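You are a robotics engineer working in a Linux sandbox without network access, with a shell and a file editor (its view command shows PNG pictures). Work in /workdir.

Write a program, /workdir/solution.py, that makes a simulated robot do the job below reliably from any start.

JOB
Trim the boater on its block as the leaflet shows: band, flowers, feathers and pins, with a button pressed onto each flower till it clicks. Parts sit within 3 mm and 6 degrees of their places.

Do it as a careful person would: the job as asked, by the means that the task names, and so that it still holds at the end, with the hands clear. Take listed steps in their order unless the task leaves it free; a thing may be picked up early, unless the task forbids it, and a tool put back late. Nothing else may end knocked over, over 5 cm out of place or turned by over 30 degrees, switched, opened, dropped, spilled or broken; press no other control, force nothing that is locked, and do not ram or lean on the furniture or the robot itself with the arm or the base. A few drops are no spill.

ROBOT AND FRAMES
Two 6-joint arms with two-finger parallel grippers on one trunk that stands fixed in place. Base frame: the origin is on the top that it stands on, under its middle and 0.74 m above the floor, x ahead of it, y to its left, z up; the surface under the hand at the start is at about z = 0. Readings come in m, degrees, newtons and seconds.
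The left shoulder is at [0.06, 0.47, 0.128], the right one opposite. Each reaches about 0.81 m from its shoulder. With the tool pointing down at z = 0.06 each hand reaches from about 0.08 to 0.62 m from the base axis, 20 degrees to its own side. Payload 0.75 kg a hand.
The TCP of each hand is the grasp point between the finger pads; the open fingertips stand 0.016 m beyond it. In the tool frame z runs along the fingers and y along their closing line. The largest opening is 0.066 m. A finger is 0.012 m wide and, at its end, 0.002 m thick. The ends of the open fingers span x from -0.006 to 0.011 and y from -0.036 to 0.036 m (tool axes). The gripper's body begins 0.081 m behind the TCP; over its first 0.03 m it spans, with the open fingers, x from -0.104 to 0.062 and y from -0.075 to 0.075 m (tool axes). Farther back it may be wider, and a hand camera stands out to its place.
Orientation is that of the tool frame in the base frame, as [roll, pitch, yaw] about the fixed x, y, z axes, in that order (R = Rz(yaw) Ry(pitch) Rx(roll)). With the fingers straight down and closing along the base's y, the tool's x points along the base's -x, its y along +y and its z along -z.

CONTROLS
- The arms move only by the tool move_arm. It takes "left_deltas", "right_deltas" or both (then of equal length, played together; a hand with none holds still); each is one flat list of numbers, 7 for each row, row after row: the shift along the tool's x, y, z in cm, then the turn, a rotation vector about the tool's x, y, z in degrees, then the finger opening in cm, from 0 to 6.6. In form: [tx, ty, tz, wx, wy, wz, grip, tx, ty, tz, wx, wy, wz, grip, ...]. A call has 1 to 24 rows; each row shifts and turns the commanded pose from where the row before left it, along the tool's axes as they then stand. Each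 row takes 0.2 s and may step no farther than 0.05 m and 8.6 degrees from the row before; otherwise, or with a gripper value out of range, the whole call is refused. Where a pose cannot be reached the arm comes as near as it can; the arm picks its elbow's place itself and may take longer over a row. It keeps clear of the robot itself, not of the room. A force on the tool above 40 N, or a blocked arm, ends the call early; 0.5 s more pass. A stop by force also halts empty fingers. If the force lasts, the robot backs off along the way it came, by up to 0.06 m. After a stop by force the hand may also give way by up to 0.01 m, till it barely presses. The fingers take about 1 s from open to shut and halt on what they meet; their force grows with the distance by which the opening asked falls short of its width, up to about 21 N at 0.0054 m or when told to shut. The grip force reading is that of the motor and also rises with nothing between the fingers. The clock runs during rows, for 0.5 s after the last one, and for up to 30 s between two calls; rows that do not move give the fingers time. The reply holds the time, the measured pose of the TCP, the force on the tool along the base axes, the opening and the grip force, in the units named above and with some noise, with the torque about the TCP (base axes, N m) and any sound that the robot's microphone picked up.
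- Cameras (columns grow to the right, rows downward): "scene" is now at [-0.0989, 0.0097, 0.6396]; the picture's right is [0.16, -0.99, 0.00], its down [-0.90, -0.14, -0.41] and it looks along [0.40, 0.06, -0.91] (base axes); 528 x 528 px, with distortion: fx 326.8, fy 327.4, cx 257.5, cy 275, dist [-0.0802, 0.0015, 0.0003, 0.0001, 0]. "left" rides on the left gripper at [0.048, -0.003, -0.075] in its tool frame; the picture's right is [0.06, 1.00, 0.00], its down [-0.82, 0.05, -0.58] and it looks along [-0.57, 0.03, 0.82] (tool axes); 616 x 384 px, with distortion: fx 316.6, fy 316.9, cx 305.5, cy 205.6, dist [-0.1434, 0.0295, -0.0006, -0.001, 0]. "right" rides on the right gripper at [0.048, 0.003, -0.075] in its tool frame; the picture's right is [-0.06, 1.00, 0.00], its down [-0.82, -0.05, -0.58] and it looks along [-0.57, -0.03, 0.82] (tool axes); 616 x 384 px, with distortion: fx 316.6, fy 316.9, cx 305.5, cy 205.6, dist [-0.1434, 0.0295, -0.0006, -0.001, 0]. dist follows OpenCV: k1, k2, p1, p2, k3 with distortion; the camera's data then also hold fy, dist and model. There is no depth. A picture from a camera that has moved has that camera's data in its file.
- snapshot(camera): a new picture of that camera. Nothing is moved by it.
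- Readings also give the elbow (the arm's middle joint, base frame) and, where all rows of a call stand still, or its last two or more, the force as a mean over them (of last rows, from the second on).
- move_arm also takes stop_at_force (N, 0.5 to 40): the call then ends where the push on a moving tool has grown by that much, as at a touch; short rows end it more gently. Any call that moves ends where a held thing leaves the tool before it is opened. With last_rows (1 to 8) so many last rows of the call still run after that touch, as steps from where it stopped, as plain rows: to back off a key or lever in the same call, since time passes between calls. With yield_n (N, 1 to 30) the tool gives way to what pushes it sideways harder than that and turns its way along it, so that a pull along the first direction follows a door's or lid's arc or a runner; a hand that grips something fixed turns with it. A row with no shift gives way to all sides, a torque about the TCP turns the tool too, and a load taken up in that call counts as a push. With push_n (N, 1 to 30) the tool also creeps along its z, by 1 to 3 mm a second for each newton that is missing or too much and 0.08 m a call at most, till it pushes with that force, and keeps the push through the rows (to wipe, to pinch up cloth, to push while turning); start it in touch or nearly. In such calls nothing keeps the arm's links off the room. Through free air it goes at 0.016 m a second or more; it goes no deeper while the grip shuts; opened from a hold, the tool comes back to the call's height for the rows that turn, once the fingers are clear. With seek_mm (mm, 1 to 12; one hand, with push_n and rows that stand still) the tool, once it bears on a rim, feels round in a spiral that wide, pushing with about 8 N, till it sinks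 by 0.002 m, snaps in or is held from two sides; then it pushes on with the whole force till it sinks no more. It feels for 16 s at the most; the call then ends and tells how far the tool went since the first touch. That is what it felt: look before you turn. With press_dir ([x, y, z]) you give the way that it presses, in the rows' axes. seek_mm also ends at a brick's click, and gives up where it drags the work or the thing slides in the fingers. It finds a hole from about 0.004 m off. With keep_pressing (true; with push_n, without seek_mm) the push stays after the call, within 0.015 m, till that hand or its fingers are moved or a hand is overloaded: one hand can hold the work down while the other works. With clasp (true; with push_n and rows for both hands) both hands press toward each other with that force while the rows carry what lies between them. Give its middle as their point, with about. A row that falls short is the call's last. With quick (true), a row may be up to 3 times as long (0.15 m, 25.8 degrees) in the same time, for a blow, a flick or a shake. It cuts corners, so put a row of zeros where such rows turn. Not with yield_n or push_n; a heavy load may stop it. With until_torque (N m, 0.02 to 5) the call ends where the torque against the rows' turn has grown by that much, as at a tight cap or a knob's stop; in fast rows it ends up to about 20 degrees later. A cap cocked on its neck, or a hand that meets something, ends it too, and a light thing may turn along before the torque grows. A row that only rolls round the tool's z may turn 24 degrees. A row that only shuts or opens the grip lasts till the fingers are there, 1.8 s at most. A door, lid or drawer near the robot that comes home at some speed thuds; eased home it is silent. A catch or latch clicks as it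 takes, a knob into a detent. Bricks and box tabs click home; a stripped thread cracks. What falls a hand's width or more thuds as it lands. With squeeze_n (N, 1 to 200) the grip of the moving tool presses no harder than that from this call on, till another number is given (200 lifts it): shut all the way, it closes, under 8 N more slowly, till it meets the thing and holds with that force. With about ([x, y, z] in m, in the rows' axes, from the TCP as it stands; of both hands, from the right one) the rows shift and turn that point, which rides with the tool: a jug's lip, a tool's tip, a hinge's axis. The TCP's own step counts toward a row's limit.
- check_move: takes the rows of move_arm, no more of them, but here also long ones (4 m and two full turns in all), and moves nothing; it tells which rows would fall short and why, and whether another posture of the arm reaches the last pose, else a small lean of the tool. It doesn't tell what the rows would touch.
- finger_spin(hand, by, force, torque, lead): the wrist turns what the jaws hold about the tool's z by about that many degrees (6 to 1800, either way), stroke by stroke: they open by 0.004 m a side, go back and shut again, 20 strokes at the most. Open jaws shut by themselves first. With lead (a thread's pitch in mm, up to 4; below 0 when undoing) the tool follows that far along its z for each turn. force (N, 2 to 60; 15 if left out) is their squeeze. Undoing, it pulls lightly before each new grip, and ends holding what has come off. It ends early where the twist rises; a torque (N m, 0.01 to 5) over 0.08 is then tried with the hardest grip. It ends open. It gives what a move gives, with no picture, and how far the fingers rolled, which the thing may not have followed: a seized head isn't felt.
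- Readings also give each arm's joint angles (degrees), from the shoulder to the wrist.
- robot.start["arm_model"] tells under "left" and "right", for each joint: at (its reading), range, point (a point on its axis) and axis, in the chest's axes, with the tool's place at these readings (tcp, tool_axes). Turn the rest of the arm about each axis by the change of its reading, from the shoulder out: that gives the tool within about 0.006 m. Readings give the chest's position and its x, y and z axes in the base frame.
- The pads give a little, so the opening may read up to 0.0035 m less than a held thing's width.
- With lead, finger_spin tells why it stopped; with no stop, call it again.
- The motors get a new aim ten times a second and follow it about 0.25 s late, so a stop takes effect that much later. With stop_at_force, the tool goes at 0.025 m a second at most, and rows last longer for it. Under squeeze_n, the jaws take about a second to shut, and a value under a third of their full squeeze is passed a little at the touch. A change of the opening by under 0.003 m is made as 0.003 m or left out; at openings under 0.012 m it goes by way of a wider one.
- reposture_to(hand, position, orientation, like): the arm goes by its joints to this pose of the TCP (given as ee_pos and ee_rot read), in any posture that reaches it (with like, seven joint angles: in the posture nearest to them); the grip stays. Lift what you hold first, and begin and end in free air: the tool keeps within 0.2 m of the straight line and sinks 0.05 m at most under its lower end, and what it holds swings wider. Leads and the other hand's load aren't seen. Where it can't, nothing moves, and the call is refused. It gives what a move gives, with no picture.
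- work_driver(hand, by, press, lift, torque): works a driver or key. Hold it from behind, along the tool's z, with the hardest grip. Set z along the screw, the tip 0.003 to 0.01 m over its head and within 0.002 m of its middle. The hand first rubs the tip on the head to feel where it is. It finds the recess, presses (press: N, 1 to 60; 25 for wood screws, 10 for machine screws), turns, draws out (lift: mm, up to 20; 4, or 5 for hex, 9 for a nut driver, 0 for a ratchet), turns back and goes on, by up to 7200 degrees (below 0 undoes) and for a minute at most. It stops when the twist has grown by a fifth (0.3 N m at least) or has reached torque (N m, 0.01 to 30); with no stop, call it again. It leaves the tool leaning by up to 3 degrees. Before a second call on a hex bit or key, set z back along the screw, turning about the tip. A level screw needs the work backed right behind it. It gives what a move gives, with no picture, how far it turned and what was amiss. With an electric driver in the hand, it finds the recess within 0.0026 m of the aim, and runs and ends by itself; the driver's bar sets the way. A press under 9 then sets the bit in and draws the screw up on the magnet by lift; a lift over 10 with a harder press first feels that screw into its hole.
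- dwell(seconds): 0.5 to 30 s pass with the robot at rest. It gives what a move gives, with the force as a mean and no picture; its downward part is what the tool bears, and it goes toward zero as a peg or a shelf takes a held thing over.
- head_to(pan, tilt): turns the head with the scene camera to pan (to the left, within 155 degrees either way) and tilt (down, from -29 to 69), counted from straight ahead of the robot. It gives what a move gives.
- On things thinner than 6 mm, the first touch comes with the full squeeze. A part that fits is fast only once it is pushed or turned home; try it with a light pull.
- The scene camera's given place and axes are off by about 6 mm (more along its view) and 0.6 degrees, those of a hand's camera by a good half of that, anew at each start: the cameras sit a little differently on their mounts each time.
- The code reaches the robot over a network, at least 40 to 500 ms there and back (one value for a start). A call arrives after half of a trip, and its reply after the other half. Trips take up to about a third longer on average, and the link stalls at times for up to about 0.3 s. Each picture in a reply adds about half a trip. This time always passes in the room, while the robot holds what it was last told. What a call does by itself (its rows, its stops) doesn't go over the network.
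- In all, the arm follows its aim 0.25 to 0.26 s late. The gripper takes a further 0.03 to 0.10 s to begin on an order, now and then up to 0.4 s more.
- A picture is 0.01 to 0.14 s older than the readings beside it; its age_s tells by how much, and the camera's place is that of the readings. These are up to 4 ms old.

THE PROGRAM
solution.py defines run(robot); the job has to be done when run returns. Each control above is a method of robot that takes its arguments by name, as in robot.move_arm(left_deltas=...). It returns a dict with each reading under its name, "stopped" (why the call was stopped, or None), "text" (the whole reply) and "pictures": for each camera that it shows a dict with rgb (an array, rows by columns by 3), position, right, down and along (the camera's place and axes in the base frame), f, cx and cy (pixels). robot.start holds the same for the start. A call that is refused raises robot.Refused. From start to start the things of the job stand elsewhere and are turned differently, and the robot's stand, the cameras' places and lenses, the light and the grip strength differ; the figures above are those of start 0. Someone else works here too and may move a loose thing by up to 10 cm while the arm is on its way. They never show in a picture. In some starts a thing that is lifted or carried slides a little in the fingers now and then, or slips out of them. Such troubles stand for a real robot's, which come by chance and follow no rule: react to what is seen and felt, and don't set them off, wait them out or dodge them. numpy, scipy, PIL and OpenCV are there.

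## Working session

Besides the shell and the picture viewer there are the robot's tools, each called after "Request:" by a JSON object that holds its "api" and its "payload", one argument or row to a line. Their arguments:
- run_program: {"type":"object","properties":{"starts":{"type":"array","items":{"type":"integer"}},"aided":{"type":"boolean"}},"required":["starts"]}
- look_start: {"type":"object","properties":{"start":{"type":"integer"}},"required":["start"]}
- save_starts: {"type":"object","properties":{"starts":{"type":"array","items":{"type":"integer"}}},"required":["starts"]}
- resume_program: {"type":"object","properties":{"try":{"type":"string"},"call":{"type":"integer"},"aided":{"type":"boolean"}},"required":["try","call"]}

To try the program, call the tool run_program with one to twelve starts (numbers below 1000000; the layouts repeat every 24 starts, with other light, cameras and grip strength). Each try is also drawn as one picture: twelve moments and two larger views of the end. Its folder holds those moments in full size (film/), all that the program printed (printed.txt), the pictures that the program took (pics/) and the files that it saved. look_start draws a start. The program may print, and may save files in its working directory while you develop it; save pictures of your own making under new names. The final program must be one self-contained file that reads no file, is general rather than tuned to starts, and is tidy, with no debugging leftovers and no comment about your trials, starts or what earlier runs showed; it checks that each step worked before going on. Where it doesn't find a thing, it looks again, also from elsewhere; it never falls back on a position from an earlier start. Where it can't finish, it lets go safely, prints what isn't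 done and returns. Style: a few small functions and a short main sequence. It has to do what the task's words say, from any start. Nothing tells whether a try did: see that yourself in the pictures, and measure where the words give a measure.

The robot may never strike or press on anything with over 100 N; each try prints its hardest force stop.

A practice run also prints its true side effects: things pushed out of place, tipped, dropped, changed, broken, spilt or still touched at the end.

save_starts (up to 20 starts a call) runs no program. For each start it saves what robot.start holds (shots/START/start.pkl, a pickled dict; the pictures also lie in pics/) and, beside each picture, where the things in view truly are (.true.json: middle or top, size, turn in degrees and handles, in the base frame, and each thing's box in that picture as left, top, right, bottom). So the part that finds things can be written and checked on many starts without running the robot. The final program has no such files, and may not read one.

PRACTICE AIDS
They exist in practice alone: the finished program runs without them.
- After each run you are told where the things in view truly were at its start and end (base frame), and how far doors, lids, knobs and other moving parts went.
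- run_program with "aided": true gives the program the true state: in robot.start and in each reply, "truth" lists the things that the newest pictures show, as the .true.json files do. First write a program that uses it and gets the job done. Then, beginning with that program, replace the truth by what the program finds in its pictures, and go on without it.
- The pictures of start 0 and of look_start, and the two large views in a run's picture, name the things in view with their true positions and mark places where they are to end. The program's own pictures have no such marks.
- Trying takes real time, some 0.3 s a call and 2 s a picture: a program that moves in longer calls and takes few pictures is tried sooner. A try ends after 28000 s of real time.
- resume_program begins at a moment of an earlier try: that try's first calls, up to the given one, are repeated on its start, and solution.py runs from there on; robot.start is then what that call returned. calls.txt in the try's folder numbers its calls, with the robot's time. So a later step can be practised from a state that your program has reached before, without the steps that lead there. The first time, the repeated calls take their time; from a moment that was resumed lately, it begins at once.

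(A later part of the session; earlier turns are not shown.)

```bash
cd /workdir && cat src/d_arm.py src/e_survey.py
```

```text
# ---------------------------------------------------------------- things and arms

class Trouble(Exception):
    """A step did not work out; it may be tried again."""


FAR = 60.0


def gaps_to(bodies, points):
    """Distance, up to FAR, from points to the nearest of these pairs of pose and solids."""
    flat = points.reshape(-1, 3)
    gaps, squares = np.full(len(flat), FAR), (flat * flat).sum(1)
    for T, pieces in bodies:
        for solid in pieces:
            middle = apply(T, [solid.middle])[0]
            near = np.flatnonzero(squares - flat @ (2 * middle) < (solid.radius + FAR) ** 2 - middle @ middle)
            if len(near):
                gaps[near] = np.minimum(gaps[near], solid.distance(apply(inv(T), flat[near])))
    return gaps.reshape(points.shape[:-1])


def hand_bodies(T, width):
    return [(T, HAND_SOLIDS)] + [(T @ F, FINGER_SOLIDS) for F in finger_frames(width)]


def hand_points(width):
    return np.vstack(HOUSING + both_fingers(FINGER, width))


class Thing:
    """Something with a believed pose: on the table, or riding on a carrier (an arm or a thing)."""

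    def __init__(self, cell, name, shape, pieces):
        self.cell, self.belief, self.name, self.shape, self.solids = cell, cell.belief, name, shape, pieces
        self.cloud = np.vstack([s.points[::1 + len(s.points) // 40] for s in pieces])
        self.carrier = self.pivot = self.offset = None
        cell.things[name] = self

    def put(self, T, sigma, carrier=None, pivot=None):
        """Believe it at T in the carrier's frame, give or take sigma about a pivot."""
        self.carrier, self.pivot = carrier, T if pivot is None else pivot
        self.offset = inv(self.pivot) @ T
        self.belief.fade(self.name, sigma)

    def forget(self):
        self.carrier = self.pivot = None

    def located(self):
        return self.pivot is not None and (not isinstance(self.carrier, Thing) or self.carrier.located())

    def local(self):
        return self.pivot @ from_step(self.belief[self.name]) @ self.offset

    def pose(self):
        return self.carrier.pose() @ self.local() if self.carrier else self.local()

    def look(self, eye):
        """Its shape as it shows from that point of its own frame."""
        return self.shape


FRICTION = np.array([0.08, 0.65, 0.38, 0.1, 0.1, 0.1])      # how far each joint trails its command
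STIFFNESS = np.array([43, 280, 230, 10, 37, 10]) * 17.45    # N mm per degree
PLAY = (0.5,) * 3 + (0.1,) * 3                              # what the model of an arm's errors leaves over


class Arm:
    """Moves the true tool pose: it undoes the believed errors of the readings and joint friction."""

    def __init__(self, cell, side):
        self.cell, self.belief, self.side = cell, cell.belief, side
        self.belief.fade(side, (2,) * 6 + (6,) * 3 + (3.5,) * 3 + (0.4,) * 3)
        self.belief.fade(side + ' play', PLAY)
        self.q = None
        self.read()
        self.command, self.opening = links(side, self.q)[1], 66.0
        self.drag, self.sag = np.zeros(6), np.zeros(6)

    def read(self):
        reply = self.cell.reply
        T = shift(*np.multiply(reply[self.side + '_ee_pos'], 1000))
        T[:3, :3] = Rotation.from_euler('xyz', reply[self.side + '_ee_rot'], degrees=True).as_matrix()
        q = joints(self.side, T)
        if self.q is not None:
            self.belief.fade(self.side + ' play', PLAY, np.exp(-norm(q - self.q) / 40))
        self.q, self.width = q, 1000 * reply[self.side + '_gripper_width']

    def pose(self, q=None):
        error = self.belief[self.side]
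        tool = links(self.side, (self.q if q is None else q) + error[:6])[1]
        return shift(*error[6:9]) @ tool @ from_step(self.belief[self.side + ' play'])

    def aim(self, T):
        """The joint readings at which the tool truly has the pose T."""
        error = self.belief[self.side]
        return joints(self.side, shift(*-error[6:9]) @ T @ from_step(-self.belief[self.side + ' play'])) - error[:6]

    def mount(self):
        s = SIDE[self.side]
        return (shift(48, -3 * s, -74.7) @ turn('z', 90 - 3.45 * s) @ turn('x', -35.1)
                @ from_step(self.belief[self.side][9:]))

    def other(self):
        return next(arm for arm in self.cell.arms if arm is not self)

    def load(self):
        return next((t for t in self.cell.things.values() if t.carrier is self), None)

    def bodies(self):
        elbow = links(self.side, self.q)[0]
        return hand_bodies(self.pose(), self.width) + [(elbow, FOREARM_SOLIDS),
                                                       (elbow @ turn('y', 90 - self.q[2]), UPPER_ARM_SOLIDS)]

    def snapshot(self):
        picture = self.cell.robot.snapshot(camera=self.side)['pictures'][self.side]
        fingers = both_fingers(FINGER_TIP, self.width) + both_fingers(FINGER_ROOT, self.width)
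        return View(self, picture, lambda: self.pose() @ self.mount(), [apply(inv(self.mount()), p) for p in fingers])

    def send(self, poses, **options):
        """Command these poses, in rows that the robot accepts; return why it stopped, if it did."""
        rows = []
        for T in poses:
            whole = to_step(inv(self.command) @ T)
            for left in range(int(max(norm(whole[:3]) / 48, norm(whole[3:]) / 8.3)) + 1, 0, -1):
                step = to_step(inv(self.command) @ T) / left
                self.command = self.command @ from_step(step)
                rows.append([*step[:3] / 10, *step[3:], self.opening / 10])
        for first in range(0, len(rows), 24):
            deltas = [float(v) for row in rows[first:first + 24] for v in row]
            self.cell.note(self.cell.robot.move_arm(**{self.side + '_deltas': deltas}, **options))
            if self.cell.reply['stopped']:
                self.command, self.drag, self.sag = links(self.side, self.q)[1], np.zeros(6), np.zeros(6)
                return self.cell.reply['stopped']
            if any('out of reach' in key for key in self.cell.reply):
                self.rejoin()
                return 'a pose was out of reach'

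    def rejoin(self):
        """A row that falls short leaves the commanded pose unknown, so set it anew where the arm is."""
        self.command, self.drag, self.sag = shift(0, 0, 4) @ links(self.side, self.q)[1], np.zeros(6), np.zeros(6)
        angles = Rotation.from_matrix(self.command[:3, :3]).as_euler('xyz', degrees=True)
        self.cell.note(self.cell.robot.reposture_to(
            hand=self.side, position=(place(self.command) / 1000).tolist(), orientation=angles.tolist(),
            like=list(self.cell.reply[self.side + '_joint angles'])))

    def follow(self, path, push=None, rest=2):
        """Take the joints along a path. In free air, learn from where they come to rest; in touch,
        bear down with `push` newtons."""
        poses, before = [], self.q
        tips = place(self.pose(self.q + np.vstack([np.zeros(6), np.eye(6)])) @ PADS)
        strain = (push or 0) * np.degrees(tips[0, 2] - tips[1:, 2]) / STIFFNESS
        for q in path:
            self.drag = np.clip(self.drag + (q - before) / 0.2, -1, 1)
            poses.append(links(self.side, q + self.sag + self.drag * FRICTION + strain)[1])
            before = q
        stop = self.send(poses + poses[-1:] * rest)
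        if stop:
            raise Trouble(f'the {self.side} arm was stopped: {stop}')
        if push is None:
            self.sag = np.clip(self.sag + before - self.q, -3, 3)

    def line(self, T, pace=10, **options):
        """Move straight to T, by `pace` millimetres a row."""
        start = self.pose()
        step = to_step(inv(start) @ T)
        count = int(max(norm(step[:3]) / pace, norm(step[3:]) / 4)) + 1
        self.follow([self.aim(start @ from_step(step * (k + 1) / count)) for k in range(count)], **options)

    def descend(self, T, tip=place(PADS), within=0.6, slack=0.8, stride=8, along=(0, 0, -1), patience=20):
        """Come to T along a downward direction, with the point `tip` of the tool on course. If
        something holds it back by more than `patience`, return the height that is left."""
        goal, along, owed, sag = apply(T, [tip])[0], np.divide(along, -along[2]), 0.0, self.sag
        for _ in range(45):
            at = apply(self.pose(), [tip])[0]
            height = at[2] - goal[2]
            aside = norm((goal - max(height, 0) * along - at)[:2])
            if height < slack and (aside < within or height < -4):
                break
            drop = 0 if height < slack else min(max(height / 2, 3.5), height, stride)
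            course = goal - max(height - drop, 0) * along
            askew, slanted = to_step(T @ inv(self.pose()))[3:], T[2, 2] > -0.7
            if aside > 4 or drop > 6 or slanted and norm(askew) > 2.5:
                self.line(shift(*course - goal) @ T, 8)
            else:
                self.steer(at, course, drop * along, 0 if slanted else askew[2])
            owed = max(0, owed + drop + apply(self.pose(), [tip])[0, 2] - at[2])
            within += 0.1 * (not drop)
            if owed > min(patience, 6 + drop) or (owed > 3 and self.cell.reply[self.side + '_wrist_force'][2] > 15):
                self.sag = sag
                self.line(self.pose(), push=0)
                break
            sag = self.sag if owed < 1 else sag
        return apply(self.pose(), [tip])[0, 2] - goal[2]

    def steer(self, at, course, sink, yaw):
        """Sink a little, and swing the point that is `at` onto its course. The heavy joints stick
        and slip, so they only ever sink, and the swing is left to the wrist."""
        now = self.pose()
        wrist = apply(now, [(0, 0, -HAND)])[0]
        error = course - at - sink - np.cross([0, 0, np.radians(yaw)], at - wrist)
        swing = np.degrees([-error[1], error[0]]) / min((at - wrist)[2], -100)
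        self.drag[1:3] *= 1 if sink.any() else 0.7
        self.line(shift(*wrist + sink) @ from_step(0.85 * np.r_[0, 0, 0, swing, yaw]) @ shift(*-wrist) @ now, 3)

    def grip(self, opening, **options):
        self.opening = float(np.clip(opening, 0, 66))
        self.send([self.command] * 5, **options)

    def points(self, path, width, load=()):
        """For each set of joint angles, points of the hand with its load, and of the forearm's axis."""
        return (apply(self.pose(path), np.vstack([hand_points(width), *load])),
                apply(links(self.side, path)[0], [[x, 0, 0] for x in range(0, 301, 50)]))

    def travel(self, T, gap=20):
        """Go to T through free air, by the joints."""
        held = self.load()
        bodies, load = self.cell.bodies(self, held), [apply(held.local(), held.cloud)] if held else []

        def clearance(path):
            hand, forearm = self.points(path, max(self.width, self.opening), load)
            return np.hstack([gaps_to(bodies, hand), hand[..., 2] - 10, gaps_to(bodies, forearm) - 35]).min(1)

        start, goal = self.q, self.aim(T)
        ends, best, corners = clearance(np.array([start, goal])) - 2, -np.inf, None
        if joint_margin(goal) < -3 or ends[1] < -6:
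            raise Trouble(f'the {self.side} arm cannot get there')
        for vias in self.detours(start, goal):
            way = [start, *vias, goal]
            path = np.vstack([self.leg(a, b) for a, b in zip(way, way[1:])])
            along = np.cumsum(norm(np.diff(place(self.pose(np.vstack([start, path]))), axis=0), axis=1))
            slack = np.clip(np.minimum(along, along[-1] - along) / 70 - 0.5, 0, 1)
            least = np.minimum(np.interp(along, (0, along[-1]), ends) if along[-1] < 70 else
                               np.where(along < along[-1] / 2, *ends), gap)
            spare = (clearance(path) - least - slack * (gap - least)).min()
            if spare > best:
                best, corners = spare, way
            if best > -1:
                break
        if best < -gap / 2:
            raise Trouble(f'the {self.side} arm finds no free way')
        for a, b in zip(corners, corners[1:]):
            path, self.sag = np.vstack([a, self.leg(a, b, 32, 7)]), np.zeros(6)
            self.follow([*path[1:-1], *(b + share * (path[-2] - b) for share in (0.4, 0.12, 0))], rest=3)
        if norm(place(T - self.pose())) > 20:
            raise Trouble(f'the {self.side} arm did not get there')

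    def leg(self, a, b, pace=15, swing=5):
        """Joint angles from a to b, so close that the tool steps no farther than pace and swing."""
        poses = links(self.side, np.linspace(a, b, 9))[1]
        steps = np.array([to_step(T) for T in inv(poses[:-1]) @ poses[1:]])
        count = int(8 * max(norm(steps[:, :3], axis=1).max() / pace, norm(steps[:, 3:], axis=1).max() / swing)) + 1
        return np.linspace(a, b, count + 1)[1:]

    def detours(self, start, goal):
        """Ever wider ways between two postures: straight, over the top, then at random."""
        yield []
        for height in (110, 150, 190, 230):
            yield [self.raised(q, height) for q in (start, goal)]
        for spread in np.linspace(0.2, 1, 60):
            height, back = rng.uniform(100, 260), rng.uniform(0, 0.25) * spread
            middle = start + rng.uniform(0.2, 0.8) * (goal - start) + spread * rng.normal(0, (20, 15, 15, 10, 10, 30))
            yield [self.raised(q, height, back) for q in (start, middle, goal)]

    def raised(self, q, height, back=0.0):
        """A posture with the tool at least that high, drawn in by a share `back` or as the reach demands."""
        T = self.pose(q)
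        T[2, 3] = max(T[2, 3], height)
        inward = (place(shoulder(self.side)) - place(T)) * [1, 1, 0]
        options = [self.aim(shift(*share * inward) @ T) for share in back + np.arange(0, 0.4, 0.04)]
        best = next((o for o in options if o[2] > 25), options[-1])
        best[3:] += 360 * np.round((q - best)[3:] / 360)
        return np.clip(best, *JOINT_RANGE.T)

    def park(self):
        home = hand_pose((200, 490 * SIDE[self.side], 260), 0)
        if norm(place(home - self.pose())) > 30:
            self.travel(home)


class Cell:
    """The robot, its two arms and what is known of the things on the table."""

    def __init__(self, robot):
        self.robot, self.reply, self.belief, self.things = robot, robot.start, Belief(), {}
        self.belief.fade('scene', (5, 5, 8, 0.6, 0.6, 0.6))
        self.arms = [Arm(self, side) for side in SIDE]
        self.room, self.doubts, self.clicks = None, [], 0

    def __getitem__(self, name):
        return self.things[name]

    def note(self, reply):
        self.reply = reply
        self.clicks += any(sound in str(reply.get('heard')) for sound in ('snap', 'click'))
        for arm in self.arms:
            arm.read()

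    def bodies(self, *skip):
        """Poses and solids of the stand, the things and the arms."""
        return ([(np.eye(4), STAND_SOLIDS)]
                + [(t.pose(), t.solids) for t in self.things.values() if t.located() and t not in skip]
                + [body for arm in self.arms if arm not in skip for body in arm.bodies()])

    def snapshot(self, pan=0, tilt=60):
        """A picture from the head, with both arms out of the way."""
        for arm in self.arms:
            arm.park()
        if norm(np.subtract(self.reply['head pan, tilt'], (pan, tilt))) > 1:
            self.note(self.robot.head_to(pan=pan, tilt=tilt))
        return self.head_view(self.robot.snapshot(camera='scene')['pictures']['scene'])

    def head_view(self, picture):
        T = shift(*np.multiply(picture['position'], 1000))
        T[:3, :3] = np.transpose([picture['right'], picture['down'], picture['along']])
        return View(None, picture, lambda: T @ from_step(self.belief['scene']))

    def see(self, view, thing, least=0.5):
        """Refine the belief with what a view shows of a thing; return the share that was found."""
        bodies = self.bodies(thing, view.camera)

        def hidden(points, eye):
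            rays = (eye - points) / norm(eye - points, axis=1, keepdims=True)
            steps = np.r_[2:30:2, 30:160:6][:, None]
            return (gaps_to(bodies, points[:, None] + steps * rays[:, None]) < -0.7).any(1)

        shape = thing.look(place(inv(thing.pose()) @ view.pose()))
        return fit(self.belief, view, shape, thing.pose, least, hidden)

    def match(self, view, thing, guesses, sigma, least=0.5, carrier=None):
        """Put a thing at the guessed pose from which it fits the view best; return the share found."""
        shares = []
        for T in guesses if len(guesses) > 1 else ():
            thing.put(T, sigma, carrier)
            shares.append(self.see(view, thing, 2))
        thing.put(guesses[np.argmax(shares or [0])], sigma, carrier)
        return self.see(view, thing, least)


# ---------------------------------------------------------------- finding things

PITCH = 2.0
GROUND = np.stack(np.meshgrid(np.arange(-80, 680, PITCH), np.arange(-800, 800, PITCH), indexing='ij'), -1)
IN_REACH = ((abs(np.hypot(GROUND[..., 0] - 60, abs(GROUND[..., 1]) - 470) - 415) < 265)
            & (GROUND[..., 0] > -20) & (abs(GROUND[..., 1]) < 560))
# Hue (an angle in the plane of red and blue over green), its leeway and saturation, counted from the table's colour.
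HUES = {'red': (-2, 20, 0.35), 'yellow': (-74, 30, 0.13), 'pink': (35, 30, 0.1), 'blue': (114, 22, 0.3),
        'green': (-117, 22, 0.15), 'purple': (56, 22, 0.25), 'gilt': (-62, 22, 0.3), 'straw': (-70, 35, 0.1),
        'wood': (-37, 22, 0.18), 'navy': (100, 28, 0.28)}
PALE = ('yellow', 'pink', 'straw', 'wood')      # colours that sunlight may bleach


def stencils(inside, around, reach, yaws=(0,)):
    """For each yaw, two masks in the plan's grid, from conditions on x and y."""
    x, y = np.meshgrid(*[np.arange(-reach, reach + 1, PITCH)] * 2, indexing='ij')
    turned = {yaw: np.tensordot(turn('z', -yaw)[:2, :2], [x, y], 1) for yaw in yaws}
    return {yaw: [rule(*xy).astype(np.float32) for rule in (inside, around)] for yaw, xy in turned.items()}


def ring(a, b):
    return lambda x, y: (a <= np.hypot(x, y)) & (np.hypot(x, y) <= b)


def frame(inner, outer):
    return lambda x, y: ((abs(x) >= inner[0]) | (abs(y) >= inner[1])) & (abs(x) <= outer[0]) & (abs(y) <= outer[1])


def standing(across, yaw):
    """The spread of a thing that stands on the table."""
    return across, across, 0.2, 0.1, 0.1, yaw


class Survey:
    """Searches one picture for the things on the table, by their colours in a plan view."""

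    def __init__(self, cell, view):
        self.cell, self.view = cell, view
        logs = np.log(view.rgb + 12)
        self.tones = np.dstack([logs[..., 0] - logs[..., 1], logs[..., 2] - logs[..., 1], logs.mean(-1)])
        self.bleached = np.clip((view.rgb.min(-1) - 225) / 15, 0, 1)
        near = (abs(GROUND - (220, 0)) < (200, 420)).all(-1) & (self.plan(self.free() - self.bleached, 0) > 0.9)
        self.tones -= np.median(self.plan(self.tones, 0)[near] if near.any() else self.tones.reshape(-1, 3), 0)

    def plan(self, image, height):
        pixels = self.view.project(np.pad(GROUND, ((0, 0), (0, 0), (0, 1)), constant_values=height))
        return cv2.remap(image.astype(np.float32), pixels.astype(np.float32), None, cv2.INTER_LINEAR)

    def free(self, *clear):
        """The pixels that show nothing which is already known, but for the things and solids that count as clear."""
        mask, back = np.ones(self.view.rgb.shape[:2], np.float32), inv(self.view.pose())
        clouds = [apply(back @ T, s.points) for T, pieces in self.cell.bodies(self.view.camera, *clear)
                  for s in pieces if s not in clear]
        for cloud in [c[c[:, 2] > 10] for c in clouds if norm(c, axis=1).min() > 140] + list(self.view.covers):
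            if len(cloud):
                cv2.fillConvexPoly(mask, cv2.convexHull(self.view.pixels(cloud).round().astype(np.int32)), 0)
        return mask

    def occupied(self):
        """The places in the plan where something that is already known stands."""
        mask = np.zeros(GROUND.shape[:2], np.float32)
        for T, pieces in self.cell.bodies(*self.cell.arms):
            for cloud in [apply(T, s.points) for s in pieces if apply(T, s.points)[:, 2].min() < 3]:
                cv2.fillConvexPoly(mask, cv2.convexHull(((cloud[:, :2] - GROUND[0, 0]) / PITCH)[:, ::-1].astype(np.int32)), 1)
        return mask

    def like(self, colour, if_bleached=0.6):
        hue, leeway, saturation = HUES[colour]
        off = wrap(np.degrees(np.arctan2(self.tones[..., 1], self.tones[..., 0])) - hue)
        likeness = np.clip(2 * norm(self.tones[..., :2], axis=-1) / saturation - 1, 0, 1) * np.exp(-(off / leeway) ** 4)
        return np.maximum(likeness, if_bleached * self.bleached * (colour in PALE))

    def dark(self):
        return np.clip(-self.tones[..., 2] / 0.5 - 1, 0, 1)

    def ribbon(self):
        return np.maximum(self.like('navy'), 0.5 * self.dark())

    def share(self, image, points):
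        pixels = self.view.project(points).astype(np.float32)
        found, shown = (cv2.remap(layer.astype(np.float32), pixels[None], None, cv2.INTER_LINEAR).sum()
                        for layer in (image, np.ones_like(image)))
        return found / max(shown, 1)

    def spot(self, image, height, masks, least, within=IN_REACH):
        """The pose on the table at which a stencil's inside stands out most from its surround, if it
        does so by `least`. Up to half of it may be hidden."""
        free = self.plan(self.free(), height)
        image, best = self.plan(image, height) * free, None
        doubts = sum(norm(GROUND - point[:2], axis=-1) < 25 for point in self.cell.doubts)
        occupied = self.occupied()
        for yaw, pair in masks.items():
            inside, around = (cv2.filter2D(image, -1, mask, borderType=cv2.BORDER_CONSTANT)
                              / np.maximum(cv2.filter2D(free, -1, mask), mask.sum() / 2) for mask in pair)
            vacant = cv2.filter2D(occupied, -1, pair[0]) < 0.2 * pair[0].sum()
            score = (inside - around - (0.1 if self.view.camera else 0.4) * doubts) * within * vacant
            if score.max() > least:
                least, best = score.max(), shift(*GROUND.reshape(-1, 2)[score.argmax()]) @ turn('z', yaw)
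        return best

    def settle(self, thing, guesses, sigma, least):
        if self.cell.match(self.view, thing, guesses, sigma, least) < least:
            thing.forget()

    def hat(self, thing):
        T = self.spot(self.like('straw'), BRIM_TOP, stencils(ring(0, 122), ring(138, 160), 160), 0.3)
        if T is not None:
            self.settle(thing, [T], standing(10, 3), 0.5)

    def easel(self, thing):
        """An easel close behind the hat: its white front edge, whether it shows its print or its back,
        then its outline along that edge."""
        def support(T):
            edges = outline(self.view, EASEL, inv(self.view.pose()) @ T)
            if not len(edges.points) or any(abs(T[1, 3] - y) < EASEL_WIDTH - 10 for y in taken):
                return -np.inf
            at, low = self.view.pixels(edges.points)[None], apply(self.view.pose(), edges.points)[:, 2] < 10
            score = edge_scores(self.view, at, edges.normals * 2, np.where(low[:, None, None], BRIGHT, ANY))
            return ((score - 0.3) * cv2.remap(free, at.astype(np.float32), None, cv2.INTER_NEAREST)).sum()

        free = self.free()
        taken = [t.pose()[1, 3] for t in self.cell.things.values() if t.shape is EASEL and t.located()]
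        behind = abs(GROUND[..., 0] - self.cell['hat'].pose()[0, 3] - 140) < 70
        behind &= (abs(GROUND[..., 1:] - taken) > EASEL_WIDTH - 40).all(-1)
        brighter = cv2.filter2D(self.tones[..., 2], -1, np.array([[1], [1], [0], [-1], [-1]]) / 2)
        line = stencils(frame((0, 0), (2, 210)), frame((8, 210), (8, 230)), 230, np.arange(-6, 7, 1.5))
        T = self.spot(np.clip(brighter / 0.2, 0, 1), 2, line, 0.4, behind)
        if T is not None:
            ink = cv2.morphologyEx(self.tones[..., 2], cv2.MORPH_BLACKHAT, np.ones((5, 5))) > 0.15
            face = apply(T @ turn('y', 30), block((0, 0), (-150, 150), (20, 170), 5))
            printed = self.share(ink * free, face) > 0.08 * self.share(free * (1 - self.bleached), face)
            way = np.eye(4) if printed else shift(EASEL_DEPTH) @ turn('z', 180)
            T = max((T @ shift(0, y) @ way for y in range(-180, 181, 4)), key=support)
            self.cell.match(self.view, thing, [T], standing(5, 1.5))

    def holder(self, thing):
        oblong = stencils(frame((0, 0), (100, 30)), frame((110, 44), (124, 58)), 138, range(0, 180, 10))
        within = IN_REACH
        if self.cell['purple feather'].carrier is thing:
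            purple = cv2.blur(self.plan(self.like('purple'), HOLDER_TOP + 60), (5, 5)) > 0.5
            within = within & (cv2.dilate(purple.astype(np.uint8), np.ones((41, 41))) > 0)
        T = self.spot(self.like('wood'), HOLDER_TOP / 2, oblong, 0.3, within)
        if T is not None:
            def plumes(H):
                return sum(self.share(self.like(name.split()[0]), apply(H @ shift(x, 0, HOLDER_TOP), block(
                    (-12, 12), (3, 3), (45, 85), 4))) for name, x in HOLES.items() if 'feather' in name)
            self.settle(thing, max(T, T @ turn('z', 180), key=plumes) @ turn('z', (-5, 0, 5)), standing(5, 4), 0.4)

    def band(self, thing):
        hoop = stencils(ring(72, 88), lambda x, y: ring(40, 60)(x, y) | ring(100, 110)(x, y), 110)
        T = self.spot(self.ribbon(), BAND_TOP / 2, hoop, 0.2)
        if T is not None:
            red = self.like('red')
            T = max((T @ turn('z', yaw) for yaw in range(0, 360, 5)),
                    key=lambda B: self.share(red, apply(B, block((88, 110), (-36, 36), (12, 24), 4))))
            self.settle(thing, [T @ turn('z', yaw) for yaw in (-8, 0, 8)], standing(5, 6), 0.4)

    def flower(self, thing):
        T = self.spot(self.like(thing.name.split()[0]), 7, stencils(ring(0, 19), ring(27, 35), 36), 0.45)
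        if T is not None:
            self.cell.match(self.view, thing, [T @ turn('z', yaw) for yaw in (0, 20, 40)], standing(3, 15))

    def button(self, thing):
        T = self.spot(self.like('gilt'), 7, stencils(ring(0, 8), ring(14, 20), 20), 0.55)
        if T is not None:
            self.settle(thing, [T], standing(4, 0.1), 0.7 if self.view.camera else 0)

    def patch(self, part):
        """The pixels that may show a part's patch of colour, also in front of things of other colours. What
        is coloured like the straw must stand out from it, and be crisper than a shadow."""
        colour, band = part.colour, self.cell['band']
        others = [t for t in self.cell.things.values() if isinstance(t, Part) and t is not band
                  and abs(wrap(HUES[t.colour][0] - HUES[colour][0])) > 30]
        free = self.free(*HAT_SOLIDS[:3], *band.solids[:1 if colour in ('red', 'yellow', 'gilt') else 3], *others)
        image, straw = self.like(colour, 0) * free, self.free(*HAT_SOLIDS[:3]) > self.free()
        if colour in ('yellow', 'gilt') and straw.any():
            blur = partial(cv2.GaussianBlur, ksize=None)
            detail = abs(blur(self.tones[..., 2], sigmaX=0.8) - blur(self.tones[..., 2], sigmaX=2))
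            apart = norm(self.tones[..., :2] - np.median(self.tones[straw][:, :2], 0), axis=-1)
            clearly = np.clip(apart / 0.08 - 0.3, 0, 1) * np.clip(blur(detail, sigmaX=2) / 0.025 - 0.6, 0, 1)
            image *= np.where(free > self.free(), clearly, 1)
        return image * (1 - 0.7 * self.dark() * (colour == 'blue'))

    def room(self):
        """For each place in the plan, the distance to the nearest unknown thing."""
        strange = self.plan((norm(self.tones[..., :2], axis=-1) > 0.12) * self.free(), 12) > 0.5
        strange = cv2.morphologyEx(strange.astype(np.uint8), cv2.MORPH_OPEN, np.ones((7, 7)))
        return PITCH * cv2.distanceTransform(1 - strange, cv2.DIST_L2, 3)


def clutter_gaps(cell, points):
    """Distance from points to the unknown things on the table, which are taken to be low."""
    i, j = np.moveaxis(np.clip((points[..., :2] - GROUND[0, 0]) / PITCH, 0, np.subtract(cell.room.shape, 1)), -1, 0)
    return np.hypot(cell.room[i.astype(int), j.astype(int)], np.maximum(points[..., 2] - 25, 0))
```

```bash
cd /workdir && cat src/f_parts.py src/f_strays.py src/g_plan.py
```

```text
# ---------------------------------------------------------------- parts and how to hold them

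# A grip is the tool's pose in the part's frame, where the part is `width` thick. Only a grip that
# `sets` is sure enough for putting the part in its place. From one that is too slanted, the part
# is let go on the table with a `lean`, to be taken anew.
Grip = namedtuple('Grip', 'tool cost opening width squeeze sets lean', defaults=[200, True, 0])
# A patch is a part's most telling spot of colour; without a colour, it has that of the part's name.
Patch = namedtuple('Patch', 'colour middle radius')
# A part looks the same after each `period` of yaw (0 if it is round). Its `tip` meets its place when
# it is still `entry` above it. It is let go `drop` above it, as a part that is pressed on its seat
# jolts the hat, and may end `leeway` degrees off. In the hand, its distance from the camera may be
# mistaken by `illusion`. Each of its `tries` is an offset along and across the camera's sight, and
# how far the hand may be held back. `search` finds it on the table; `rights` are pinches that line it
# up. If it falls, it may come to `tilt` so far, show its `back` and need one of its `rescues` as a grip.
Kind = namedtuple('Kind', 'shape solids grips patch period tip entry drop leeway illusion tries search rights '
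                          'tilt back rescues', defaults=[0, [(0, 0, 20)] * 2, None, (), 180, None, []])
BUTTON_TRIES = [(0, 0, 2.6), (-1.1, 0, 2.6), (1.1, 0, 2.6), (0, 1.1, 2.6), (0, -1.1, 2.6), (0, 0, 20)]
SHAFT_TRIES = [(0, 0, 20), (0, 0, 20), (2.2, 0, 20), (-2.2, 0, 20)]


def pinch(point, yaw, tilt=0, roll=0, short=0):
    return hand_pose(point, yaw, tilt, roll) @ shift(0, 0, -short) @ inv(PADS)


def low_pinches(steepest, *jaws):
    """Grips on a flat thing, with the fingertips just off the ground. Those that lean most reach
    under the brim, but their camera sees too little of where the thing is to set it."""
    leans = (0, 0, 0), (15, 0, 0), (30, 0, 0), (42, 0, 0), (42, 0, 3), (15, 180, 0), (30, 180, 0)
    return [Grip(pinch((-short, 0, 1.5 + 7.8 * np.cos(np.radians(tilt - 40))), 0, tilt, roll),
                 (tilt / 30) ** 2 + roll / 180 + short / 2, *jaws, sets=roll or tilt <= steepest)
            for tilt, roll, short in leans]


def slanted_pinches(height, *jaws):
    """Grips on a flat thing from its edge and from its back."""
    return [Grip(pinch((0, 0, height), 0, tilt, short=3.5), min(tilt / 35, 5.5) ** 2, *jaws, sets=False,
                 lean=tilt - (52 if tilt < 110 else 72)) for tilt in range(60, 221, 20)]


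def side_pinches(height, yaws, *jaws):
    """Grips on a slender thing that lies flat."""
    return [Grip(pinch((0, 0, height), yaw, tilt, short=2.5), tilt / 15, *jaws, sets=tilt < 70, lean=90 * (tilt > 70))
            for yaw in yaws for tilt in (48, 58, 75, 90, 110)]


def wall_pinches(angle):
    """Grips on the band's wall, at that angle from its bow."""
    x, y = np.cos(np.radians(angle)), np.sin(np.radians(angle))
    normal = np.degrees(np.arctan2(y / 72.8, x / 83))
    return [Grip(pinch((83 * x, 72.8 * y, 14), normal + way), 2, 26, 3, sets=False) for way in (90, -90)]


TUBE_GRIPS = [Grip(pinch((-95, 0, 14), 0, tilt, roll), abs(tilt) / 12 + roll / 90, 64, 48, sets=not roll)
              for tilt in (-15, 0, 15, 30) for roll in (0, 180)]
WALL_GRIPS = [grip for angle in (50, 90, 130, 230, 270, 310) for grip in wall_pinches(angle)]
PEARL_GRIPS = [Grip(pinch((0, 0, 33), 0, tilt), tilt / 30, 28, 14.5) for tilt in (0, 12, 25)]
VANE_GRIPS = [Grip(shift(0, 2.7, 68) @ turn('x', -4) @ pinch((0, 0, 0), yaw, tilt), 0, 24, 6.3, 10, False)
              for yaw in (0, 180) for tilt in (15, 30, 45, 55)]
FERRULE_GRIPS = [Grip(pinch((0, 0, 12), yaw, tilt), 0, 22, 10, 4)
                 for yaw in (-120, -90, -60, 45, 90, 105, 120) for tilt in (50, 60)]
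KINDS = {
    'band': Kind(BAND, solids(np.vstack([drum(85, 75, 0, BAND_TOP), oval(40, 35, 0)]), BOW, LUGS), TUBE_GRIPS + WALL_GRIPS,
                 Patch('navy', (0, 0, 13), 85), period=360, tip=0, entry=CROWN_TOP - BRIM_TOP, drop=2.5, leeway=0.8,
                 search=Survey.band, rights=TUBE_GRIPS[::2], tilt=45),
    'flower': Kind(FLOWER, solids(lathe((23, 0), (23, 5), (15, FLOWER_TOP))), low_pinches(30, 54, 44.7, 3),
                   Patch(None, (0, 0, 5), 20), period=60, tip=0, entry=PEG_TOP - BRIM_TOP, drop=9, leeway=4, illusion=2,
                   search=Survey.flower, back=FLOWER_BACK, rescues=slanted_pinches(4, 54, 44.7, 3)),
    'button': Kind(BUTTON, solids(*BUTTON[0].pieces), low_pinches(15, 28, 18), Patch('gilt', (0, 0, 7), 8), period=0,
                   tip=0, entry=PEG_TOP - BRIM_TOP - FLOWER_TOP, drop=2, leeway=20, illusion=12, tries=BUTTON_TRIES,
                   search=Survey.button, back=BUTTON_BACK, rescues=slanted_pinches(6, 28, 17)),
    'pin': Kind(PIN, solids(PEARL, lathe((4, 0), (3, 28)), SHAFT), PEARL_GRIPS, Patch('gilt', (0, 0, 13), 12), period=0,
                tip=-SHAFT_LENGTH, entry=SHAFT_LENGTH, drop=8, leeway=6, illusion=12, tries=SHAFT_TRIES,
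                tilt=150, rescues=side_pinches(33, [0], 28, 14.5)),
    'feather': Kind(None, solids(FERRULE, np.vstack(VANE), SHAFT), VANE_GRIPS + FERRULE_GRIPS,
                    Patch(None, (0, 2.7, 62), 35), period=360, tip=-SHAFT_LENGTH, entry=SHAFT_LENGTH, drop=8, leeway=3.5,
                    illusion=5, tries=SHAFT_TRIES, rights=VANE_GRIPS, tilt=150,
                    rescues=side_pinches(12, range(0, 360, 30), 22, 10, 4))}


class Part(Thing):
    """A thing that belongs at the pose `spot` on its `seat`; a button also has a flower as its `base`."""

    def __init__(self, cell, name, seat, spot, base=None):
        self.kind = KINDS[name.split()[-1]]
        super().__init__(cell, name, self.kind.shape or PLUMES[name.split()[0]], self.kind.solids)
        self.seat, self.spot, self.grip, self.seen, self.troubles, self.settings = seat, spot, None, False, 0, 0
        self.base, self.known, self.fumbled, self.slim = base, False, False, self.kind.tip != 0 or self.kind.period == 0
        self.colour = self.kind.patch.colour or name.split()[0]
        self.grips, self.turns, self.lost = self.kind.grips, turn('z', np.arange(0, 360, self.kind.period or 30)), None

    def stray(self):
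        """Note that it may from now on lie anyhow, and so may any button that could be taken for it."""
        T = self.pose()
        for part in self.cell.things.values():
            if part is self or self.base and part.shape is self.shape:
                part.lost, part.seen, part.grips = T, False, self.kind.grips + self.kind.rescues
                part.turns = turn('z', np.arange(0, 360, self.kind.period or 15))

    def mark(self, T):
        """Where its patch is if it has the pose T."""
        return apply(T, [self.kind.patch.middle])[0]

    def stands(self):
        """Whether it stands upright on the table."""
        return not self.carrier and abs(self.pose()[2, 3]) < 3 and self.pose()[2, 2] > 0.998

    def goal(self):
        return self.seat.pose() @ self.spot

    def holder(self):
        return self.carrier if isinstance(self.carrier, Arm) else None

    def look(self, eye):
        """Felt and feathers are squashed by the fingers."""
        shape = self.kind.back if eye[2] < 0 and self.kind.back else self.shape
        if self.holder() and self.grip.squeeze < 200:
            return squashed(shape, self.local()[1, :3], np.clip(self.carrier.width / self.grip.width, 0.6, 1))
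        return shape

    def spread(self, sigma):
        """A picture tells nothing of how a button is turned."""
        return sigma * np.where(np.arange(6) < 3, 1, 0.05 if self.kind is KINDS['button'] else 1)

    def rest(self, T, seat):
        """Believe it let go at T on a seat, or on the table. A peg leaves a flower little play."""
        play = 0.4 if seat and self.kind is KINDS['flower'] else 1
        self.put(T, self.spread(np.array([play, play, 1, 2.5, 2.5, 3])), seat)

    def sits(self, way=2.8, angle=None):
        """Whether it is in its place, with a margin for what the cameras cannot tell."""
        if self.carrier is not self.seat:
            return False
        off = inv(self.goal()) @ self.pose()
        yaw = wrap(heading(off), self.kind.period) if self.kind.period else 0
        turned = np.hypot(yaw, np.degrees(np.arccos(min(off[2, 2], 1))))
        return norm(place(off)) < way and turned < (angle or self.kind.leeway + 0.4 * (self.settings - 1))


def leaflet(cell):
    """The things of the job, and its parts in the order of the leaflet's steps. Those that later
    steps may disturb come up a second time, to be checked."""
    hat = Thing(cell, 'hat', hat_shape(PEGS.values()), HAT_SOLIDS)
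    holder = Thing(cell, 'holder', HOLDER, solids(HOLDER_BLOCK))
    for number in range(3):
        Thing(cell, f'easel {number}', EASEL, EASEL_SOLIDS)
    band = Part(cell, 'band', hat, shift(0, 0, BRIM_TOP) @ turn('z', -90))
    flowers = [Part(cell, f'{colour} flower', hat, shift(*peg, BRIM_TOP) @ turn('z', 30)) for colour, peg in PEGS.items()]
    buttons = [Part(cell, f'{flower.name}\'s button', hat, flower.spot @ shift(0, 0, FLOWER_TOP + 1), flower)
               for flower in flowers]
    pins = [Part(cell, name, band, shift(*tube)) for name, tube in zip(('first pin', 'second pin'), PLAIN_TUBES)]
    feathers = [Part(cell, name, band, shift(*tube) @ turn('z', 90))
                for name, tube in zip(('green feather', 'purple feather'), BOW_TUBES[::-1])]
    for part in pins + feathers:
        part.put(shift(HOLES[part.name], 0, HOLDER_TOP), (1, 1, 0.3, 2, 2, 2), holder)
    return [band, *flowers, *buttons, band, *(pins + feathers) * 2]
# ---------------------------------------------------------------- parts that lie anyhow

def find_patch(views, part, near, heights, least):
    """The point at which the views agree best on a part's patch of colour, the nearer to `near` the better."""
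    surveys, radius, point = [Survey(part.cell, view) for view in views], part.kind.patch.radius, None
    images = [survey.patch(part) for survey in surveys]
    inside, around = stencils(ring(0, radius), ring(radius + 6, radius + 14), radius + 14)[0]
    doubts = sum(norm(GROUND - doubt[:2], axis=-1) < radius + 10 for doubt in part.cell.doubts)
    weight = IN_REACH * 0.4 ** doubts / (1 + (norm(GROUND - near[:2], axis=-1) / 150) ** 2)
    bodies, filler = part.cell.bodies(*part.cell.arms, part), np.ones((1 + radius // 5 * 2,) * 2)
    for height in heights:
        plan = np.mean([cv2.morphologyEx(survey.plan(image, height), cv2.MORPH_CLOSE, filler)
                        for survey, image in zip(surveys, images)], 0)
        score = weight * cv2.filter2D(plan ** 2, -1, inside / inside.sum() - around / around.sum())
        best = np.r_[GROUND.reshape(-1, 2)[score.argmax()], height]
        if score.max() > least and (len(views) == 1 or gaps_to(bodies, best) > -3):
            least, point = score.max(), best
    return point


def edges_at(view, part, T):
    relative = inv(view.pose()) @ T
    return outline(view, part.look(place(inv(relative))), relative)


def promise(views, part, T, reach):
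    """How well a part's outlines meet the edges in the views if it is moved a little from T, and where to."""
    total, count = 0, 1
    for view in views:
        edges = edges_at(view, part, T)
        if len(edges.points) > 7:
            pixels, score = best_shift(view, edges, np.eye(2) * reach ** 2)
            T = shift(*view.pose()[:3, :2] @ (pixels / view.focus * edges.points[:, 2].mean())) @ T
            total, count = total + score * len(edges.points), count + len(edges.points)
    return total / np.sqrt(count), T


def support(views, part, T, tilting):
    """Fit a part to the views from the pose T; return how well they bear that out, the share found and the pose."""
    part.put(T, (3, 3, 3, tilting, tilting, 10))
    shares = []
    for view in views * 2:
        part.belief.loosen(part.name, (1, 1, 1, 0, 0, 0))
        shares.append(part.cell.see(view, part, 0.4))
    shares = np.array(shares[len(views):])
    counts = np.array([len(edges_at(view, part, part.pose()).points) for view in views]) * (shares > 0)
    share = shares @ counts / (counts.sum() + 1)
    return (share - 0.4) * np.sqrt(counts.sum()) * (1 if tilting > 1 else 1.12), share, part.pose()


def recognise(views, part, point):
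    """The best support for a part whose patch is about at that point. All attitudes are tried, at random
    and then more finely. It must rest on something; in doubt, it stands upright."""
    def merit(trial):
        cloud = apply(trial[-1], part.cloud)
        gap = min(gaps_to(bodies, cloud).min(), cloud[:, 2].min())
        return trial[0] / (1 + (norm(part.mark(trial[-1]) - point) / (radius + 10)) ** 2 + (gap / 20) ** 2)

    def likeliest(poses, count, reach=0):
        trials = [promise(views, part, T, reach + 2 + radius / 8) for T in poses]
        return [T for _, T in sorted(trials, key=merit, reverse=True)[:count]]

    there, bodies = shift(*point), part.cell.bodies(*part.cell.arms, part)
    middle, radius = shift(*part.kind.patch.middle), part.kind.patch.radius
    tilts = np.degrees(np.arccos(rng.uniform(np.cos(np.radians(part.kind.tilt)), 1, 400)))
    anyhow = turn('z', rng.uniform(0, 360, 400)) @ turn('y', tilts) @ turn('z', rng.uniform(0, 360, 400))
    poses = likeliest(there @ anyhow @ inv(middle), 10)
    finer = [T @ middle @ from_step(np.r_[0, 0, 0, rng.normal(0, 8, 3)]) @ inv(middle) for T in poses * 12]
    level = there @ turn('z', np.arange(0, part.kind.period or 1, 6)) @ inv(middle)
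    guesses = [(T, 12) for T in poses[:5] + likeliest(finer, 5)] + [(T, 0.1) for T in likeliest(level, 2, 5)]
    best = max((support(views, part, *guess) for guess in guesses), key=merit)
    return merit(best), *best[1:]



def sift_band(views, band, near, count=2000):
    """Likely poses of the band, each with its score: random poses that lean on something near where it
    was are sifted, ever more finely, for how much of the wall falls on navy and of the bow on red."""
    def colours(view, image, points):
        pixels = view.project(apply(poses, points)).astype(np.float32)
        return cv2.remap(image, pixels, None, cv2.INTER_LINEAR, borderValue=(0.25, 0.25)).mean(1)

    images = []
    for search in [Survey(band.cell, view) for view in views]:
        free = search.free(*HAT_SOLIDS, *EASEL_SOLIDS)[..., None]
        images.append(np.where(free, np.dstack([search.ribbon(), search.like('red')]), 0.25))
    for _ in range(4):
        lean, tilt = rng.uniform(0, 360, count), rng.uniform(0, band.kind.tilt, count)
        poses = turn('z', lean) @ turn('y', tilt) @ turn('z', rng.normal(heading(near), 25, count) - lean)
        poses[:, :3, 3] = np.c_[rng.normal(near[:2, 3], 40, (count, 2)), rng.uniform(0, 80, count)]
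        for spread in 10 * 0.8 ** np.arange(9):
            score = 0
            for view, image in zip(views, images):
                image = cv2.GaussianBlur(image, None, 0.5 + spread / 2 * view.focus[0] / norm(place(view.pose() - near)))
                score = score + colours(view, image, WALL)[:, 0] + 0.3 * colours(view, image, KNOT)[:, 1]
            score *= (poses[:, 2, 2] > 0.7) & (abs(apply(poses, WALL)[..., 2].min(1) - 18) < 21)
            best, steps = poses[np.argsort(-score)[:count // 10]], rng.normal(0, spread, (6, count))
            poses = np.repeat(best, 10, 0) @ turn('x', steps[3] / 2) @ turn('y', steps[4] / 2) @ turn('z', steps[5])
            poses[:, :3, 3] += steps[:3].T / 1.5
        yield score.max() / len(views), best[0]


def trace(view, part):
    """Put a part that has gone astray roughly where one view shows it, if that is near where it was lost."""
    found = part.pose() if part.located() else None
    part.forget()
    if part.shape is BAND:
        score, T = max(sift_band([view], part, part.lost), key=itemgetter(0))
        found = T if score > 0.33 and found is None else found
    else:
        point = find_patch([view], part, part.mark(part.lost), [BRIM_TOP], 0.1)
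        if point is not None:
            ray = np.vstack([view.on_plane(view.project([point]), height) for height in range(110, 0, -5)])
            met = np.minimum(gaps_to(part.cell.bodies(*part.cell.arms), ray), ray[:, 2]) < 6
            found = shift(*ray[met.argmax()] - part.mark(part.lost)) @ part.lost
    if found is not None:
        part.put(found, (5, 5, 5, 5, 5, 5))


def identify(views, part, T):
    """How a part lies near T, by several views: the share of its outlines that shows, and its pose."""
    if part.shape is BAND:
        return max((support(views, part, guess, 6) for _, guess in sift_band(views, part, T)), key=itemgetter(0))[1:]
    point, best = find_patch(views, part, part.mark(T), range(5, 130, 5), 0.04), (0, 0, T)
    for spread in (0, 5, 5):
        if point is not None and best[1] < 0.8:
            best = max(best, recognise(views, part, rng.normal(point, spread)), key=itemgetter(0))
    return best[1:]
# ---------------------------------------------------------------- choosing poses

STANDOFF, DETOUR, HOPELESS = 70, 5, 60
Choice = namedtuple('Choice', 'cost arm grip tool')


def strain(arm, poses, width, bodies):
    """What each of these tool poses costs an arm, for lack of reach or of room."""
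    q = arm.aim(poses.reshape(-1, 4, 4))
    margin = joint_margin(q)
    cost, able = np.full(len(q), np.inf), margin > 2
    if able.any():
        hand, forearm = arm.points(q[able], width)
        scale = 1 + np.maximum(-hand_points(width)[:, 2], 0) / 50
        hand_gaps, arm_gaps = np.minimum(gaps_to(bodies, hand), hand[..., 2] + 8), gaps_to(bodies, forearm) - 35
        gaps, blocked = np.hstack([hand_gaps / scale, arm_gaps / 4]), np.hstack([hand_gaps, arm_gaps]).min(1) < -3
        clutter = (clutter_gaps(arm.cell, hand) / scale).min(1)
        cost[able] = (np.maximum(25 - margin[able], 0) / 10) ** 2 + (np.maximum(5 - gaps.min(1), 0) / 1.8) ** 2
        cost[able] += np.maximum(6 - clutter, 0) + norm(q[able] - arm.q, axis=1) / 200 + HOPELESS * blocked
    return cost.reshape(poses.shape[:-2])


def access(arm, part, grip, tools, rise, *skip):
    """What it costs to hold a part at each of these tool poses, to come there and to leave. A part
    comes out of a seat by a `rise`, and off the table along the fingers."""
    bodies = arm.cell.bodies(*arm.cell.arms, part, *skip)
    back = [tools @ shift(0, 0, -way) for way in (0, 12, 30, STANDOFF)]
    up = [shift(0, 0, way) @ tools for way in (rise / 2, rise + 30) if rise]
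    cost = strain(arm, np.array(back + up), grip.opening, bodies).max(0) + grip.cost
    if not rise:
        cloud = apply(np.array(back[1:3]) @ inv(grip.tool), part.cloud)
        cost += 2 * np.maximum(1 - gaps_to(bodies, cloud).min((0, 2)), 0)
    return cost


def ways_to_hold(part, T, rise, arms, grips, jitter=0):
    """For each arm and grip, the best way to hold a part that has the pose T."""
    choices = []
    for arm in arms:
        for grip in grips:
            tools = part.turns @ grip.tool
            costs = access(arm, part, grip, T @ tools, rise) + jitter * rng.random(len(tools))
            choices.append(Choice(costs.min(), arm, grip, tools[costs.argmin()]))
    return choices


def cheapest(choices, what):
    best = min(choices, key=lambda choice: choice.cost, default=None)
    if best is None or best.cost > HOPELESS:
        raise Trouble(f'there is no way to {what}')
    return best


def ways_to_set(part):
    choices = ways_to_hold(part, part.goal(), part.kind.entry, part.cell.arms, part.grips)
    return [choice if choice.grip.sets else choice._replace(cost=np.inf) for choice in choices]


def crowding(one, other):
    """What it costs to have both hands on a part, with these grips."""
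    tools = np.array([other.tool @ shift(0, 0, -way) for way in (0, STANDOFF / 2, STANDOFF)])
    gap = gaps_to(hand_bodies(one.tool, one.opening), apply(tools, hand_points(other.opening))).min()
    return (max(25 - gap, 0) / 4) ** 2


def onward(part, settings):
    """For each arm and grip, the cost of getting the part to its place from there: at once, or
    after it was taken anew. A part that can stand is set down for that, the others are handed over."""
    def anew(way, other):
        if part.kind.tip and not way.grip.lean:
            return crowding(way.grip, other.grip) if other.arm is not way.arm else np.inf
        return 0

    able = [other for other in settings if other.cost < HOPELESS]
    return [min([way.cost] + [DETOUR + other.cost + anew(way, other) for other in able]) for way in settings]


def choose_grip(part, rest):
    rise = part.kind.entry if part.carrier else 0
    choices = ways_to_hold(part, part.pose(), rise, part.cell.arms, part.grips, 2 * part.troubles)
    return cheapest([c._replace(cost=c.cost + more) for c, more in zip(choices, rest)], f'take the {part.name}')


def choose_relay(arm, part):
    """A free place on the table where this arm can leave a part for a better grip."""
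    cell, grip = part.cell, part.grip
    lean = from_step(np.r_[0, 0, 0, grip.lean * grip.tool[:3, 1]])
    height = max(-apply(lean, part.cloud)[:, 2].min(), 12 - apply(lean @ grip.tool, np.vstack(HOUSING))[:, 2].min())
    spots = np.vstack([shift(*point) @ turn('z', range(0, 360, 30)) @ lean
                       for point in block((70, 400), (-210, 360), (height, height), 30)])
    cloud = apply(spots, part.cloud)
    room = np.minimum(gaps_to(cell.bodies(*cell.arms, part), cloud), clutter_gaps(cell, cloud)).min(1)
    costs = norm(place(spots) - (130, 0, 0), axis=1) / 50 + (np.maximum((55 if grip.lean else 35) - room, 0) / 8) ** 2
    costs += 2 * part.troubles * rng.random(len(costs))
    spots, costs = spots[np.argsort(costs)[:900]], np.sort(costs)[:900]
    costs += access(arm, part, grip, spots @ grip.tool, 0) - grip.cost
    best, choices = min(ways_to_set(part), key=lambda way: way.cost), []
    for k in np.argsort(costs)[:60]:
        take = 0 if grip.lean else ways_to_hold(part, spots[k], 0, [best.arm], [best.grip])[0].cost
        choices.append(Choice(costs[k] + min(take, HOPELESS / 2), arm, grip, spots[k]))
    return cheapest(choices, f'set the {part.name} down').tool


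def choose_meeting(giver, part):
    """Where to hold out a part, and the other hand's grip on it."""
    taker, bodies, choices = giver.other(), part.cell.bodies(*part.cell.arms, part), []
    places = np.array([shift(x, y, z) @ turn('z', yaw) for x in (150, 200, 250) for y in (-60, 0, 60)
                       for z in (130, 170) for yaw in range(0, 360, 15)])
    held = inv(part.local())
    giving = strain(giver, np.array([places @ held @ shift(0, 0, -way) for way in (0, STANDOFF)]), 24, bodies).max(0)
    for way in ways_to_set(part):
        if way.arm is taker and way.cost < HOPELESS:
            tools = np.array([way.grip.tool @ shift(0, 0, -back) for back in (0, STANDOFF)])
            costs = giving + strain(taker, places @ tools[:, None], way.grip.opening, bodies).max(0)
            cost = costs.min() + way.cost + crowding(part.grip, way.grip)
            choices.append(Choice(cost, taker, way.grip, places[costs.argmin()]))
    return cheapest(choices, f'hand the {part.name} over')


def vantages(point, distance, yaws, tilts):
    """Tool poses whose camera sees a point past the fingertips."""
    ahead = np.array([48, 0, -75]) + distance * np.array([-0.34, 0, 0.94])
    return np.array([hand_pose(point, yaw, tilt) @ shift(*-ahead) for yaw in yaws for tilt in tilts])


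def view_from(arms, point, distance, yaw=None, tilt=15, opening=66, shunned=()):
    """Take a picture of a point with a hand camera, about from that side, with that lean and
    not from near the shunned places."""
    cell, choices = arms[0].cell, []
    yaws, tilts = np.arange(-180, 180, 20), np.arange(0, 46, 15)
    poses = vantages(point, distance, yaws, tilts)
    wish = (abs(wrap(yaws - (yaws if yaw is None else yaw)))[:, None] / 20 + abs(tilts - tilt) / 15).ravel()
    for arm in arms:
        bodies = cell.bodies(*cell.arms)
        costs = wish + 5 * strain(arm, shift(0, 0, -20) @ poses, 66, bodies)
        for eye in shunned:
            costs += 25 * np.exp(-(norm(place(poses @ arm.mount()) - eye, axis=1) / (0.35 * distance)) ** 2)
        choices.append(Choice(costs.min(), arm, None, poses[costs.argmin()]))
    _, arm, _, T = cheapest(choices, 'look there')
    arm.other().park()
    arm.opening = opening
    arm.travel(T, 30)
    return arm.snapshot()
```

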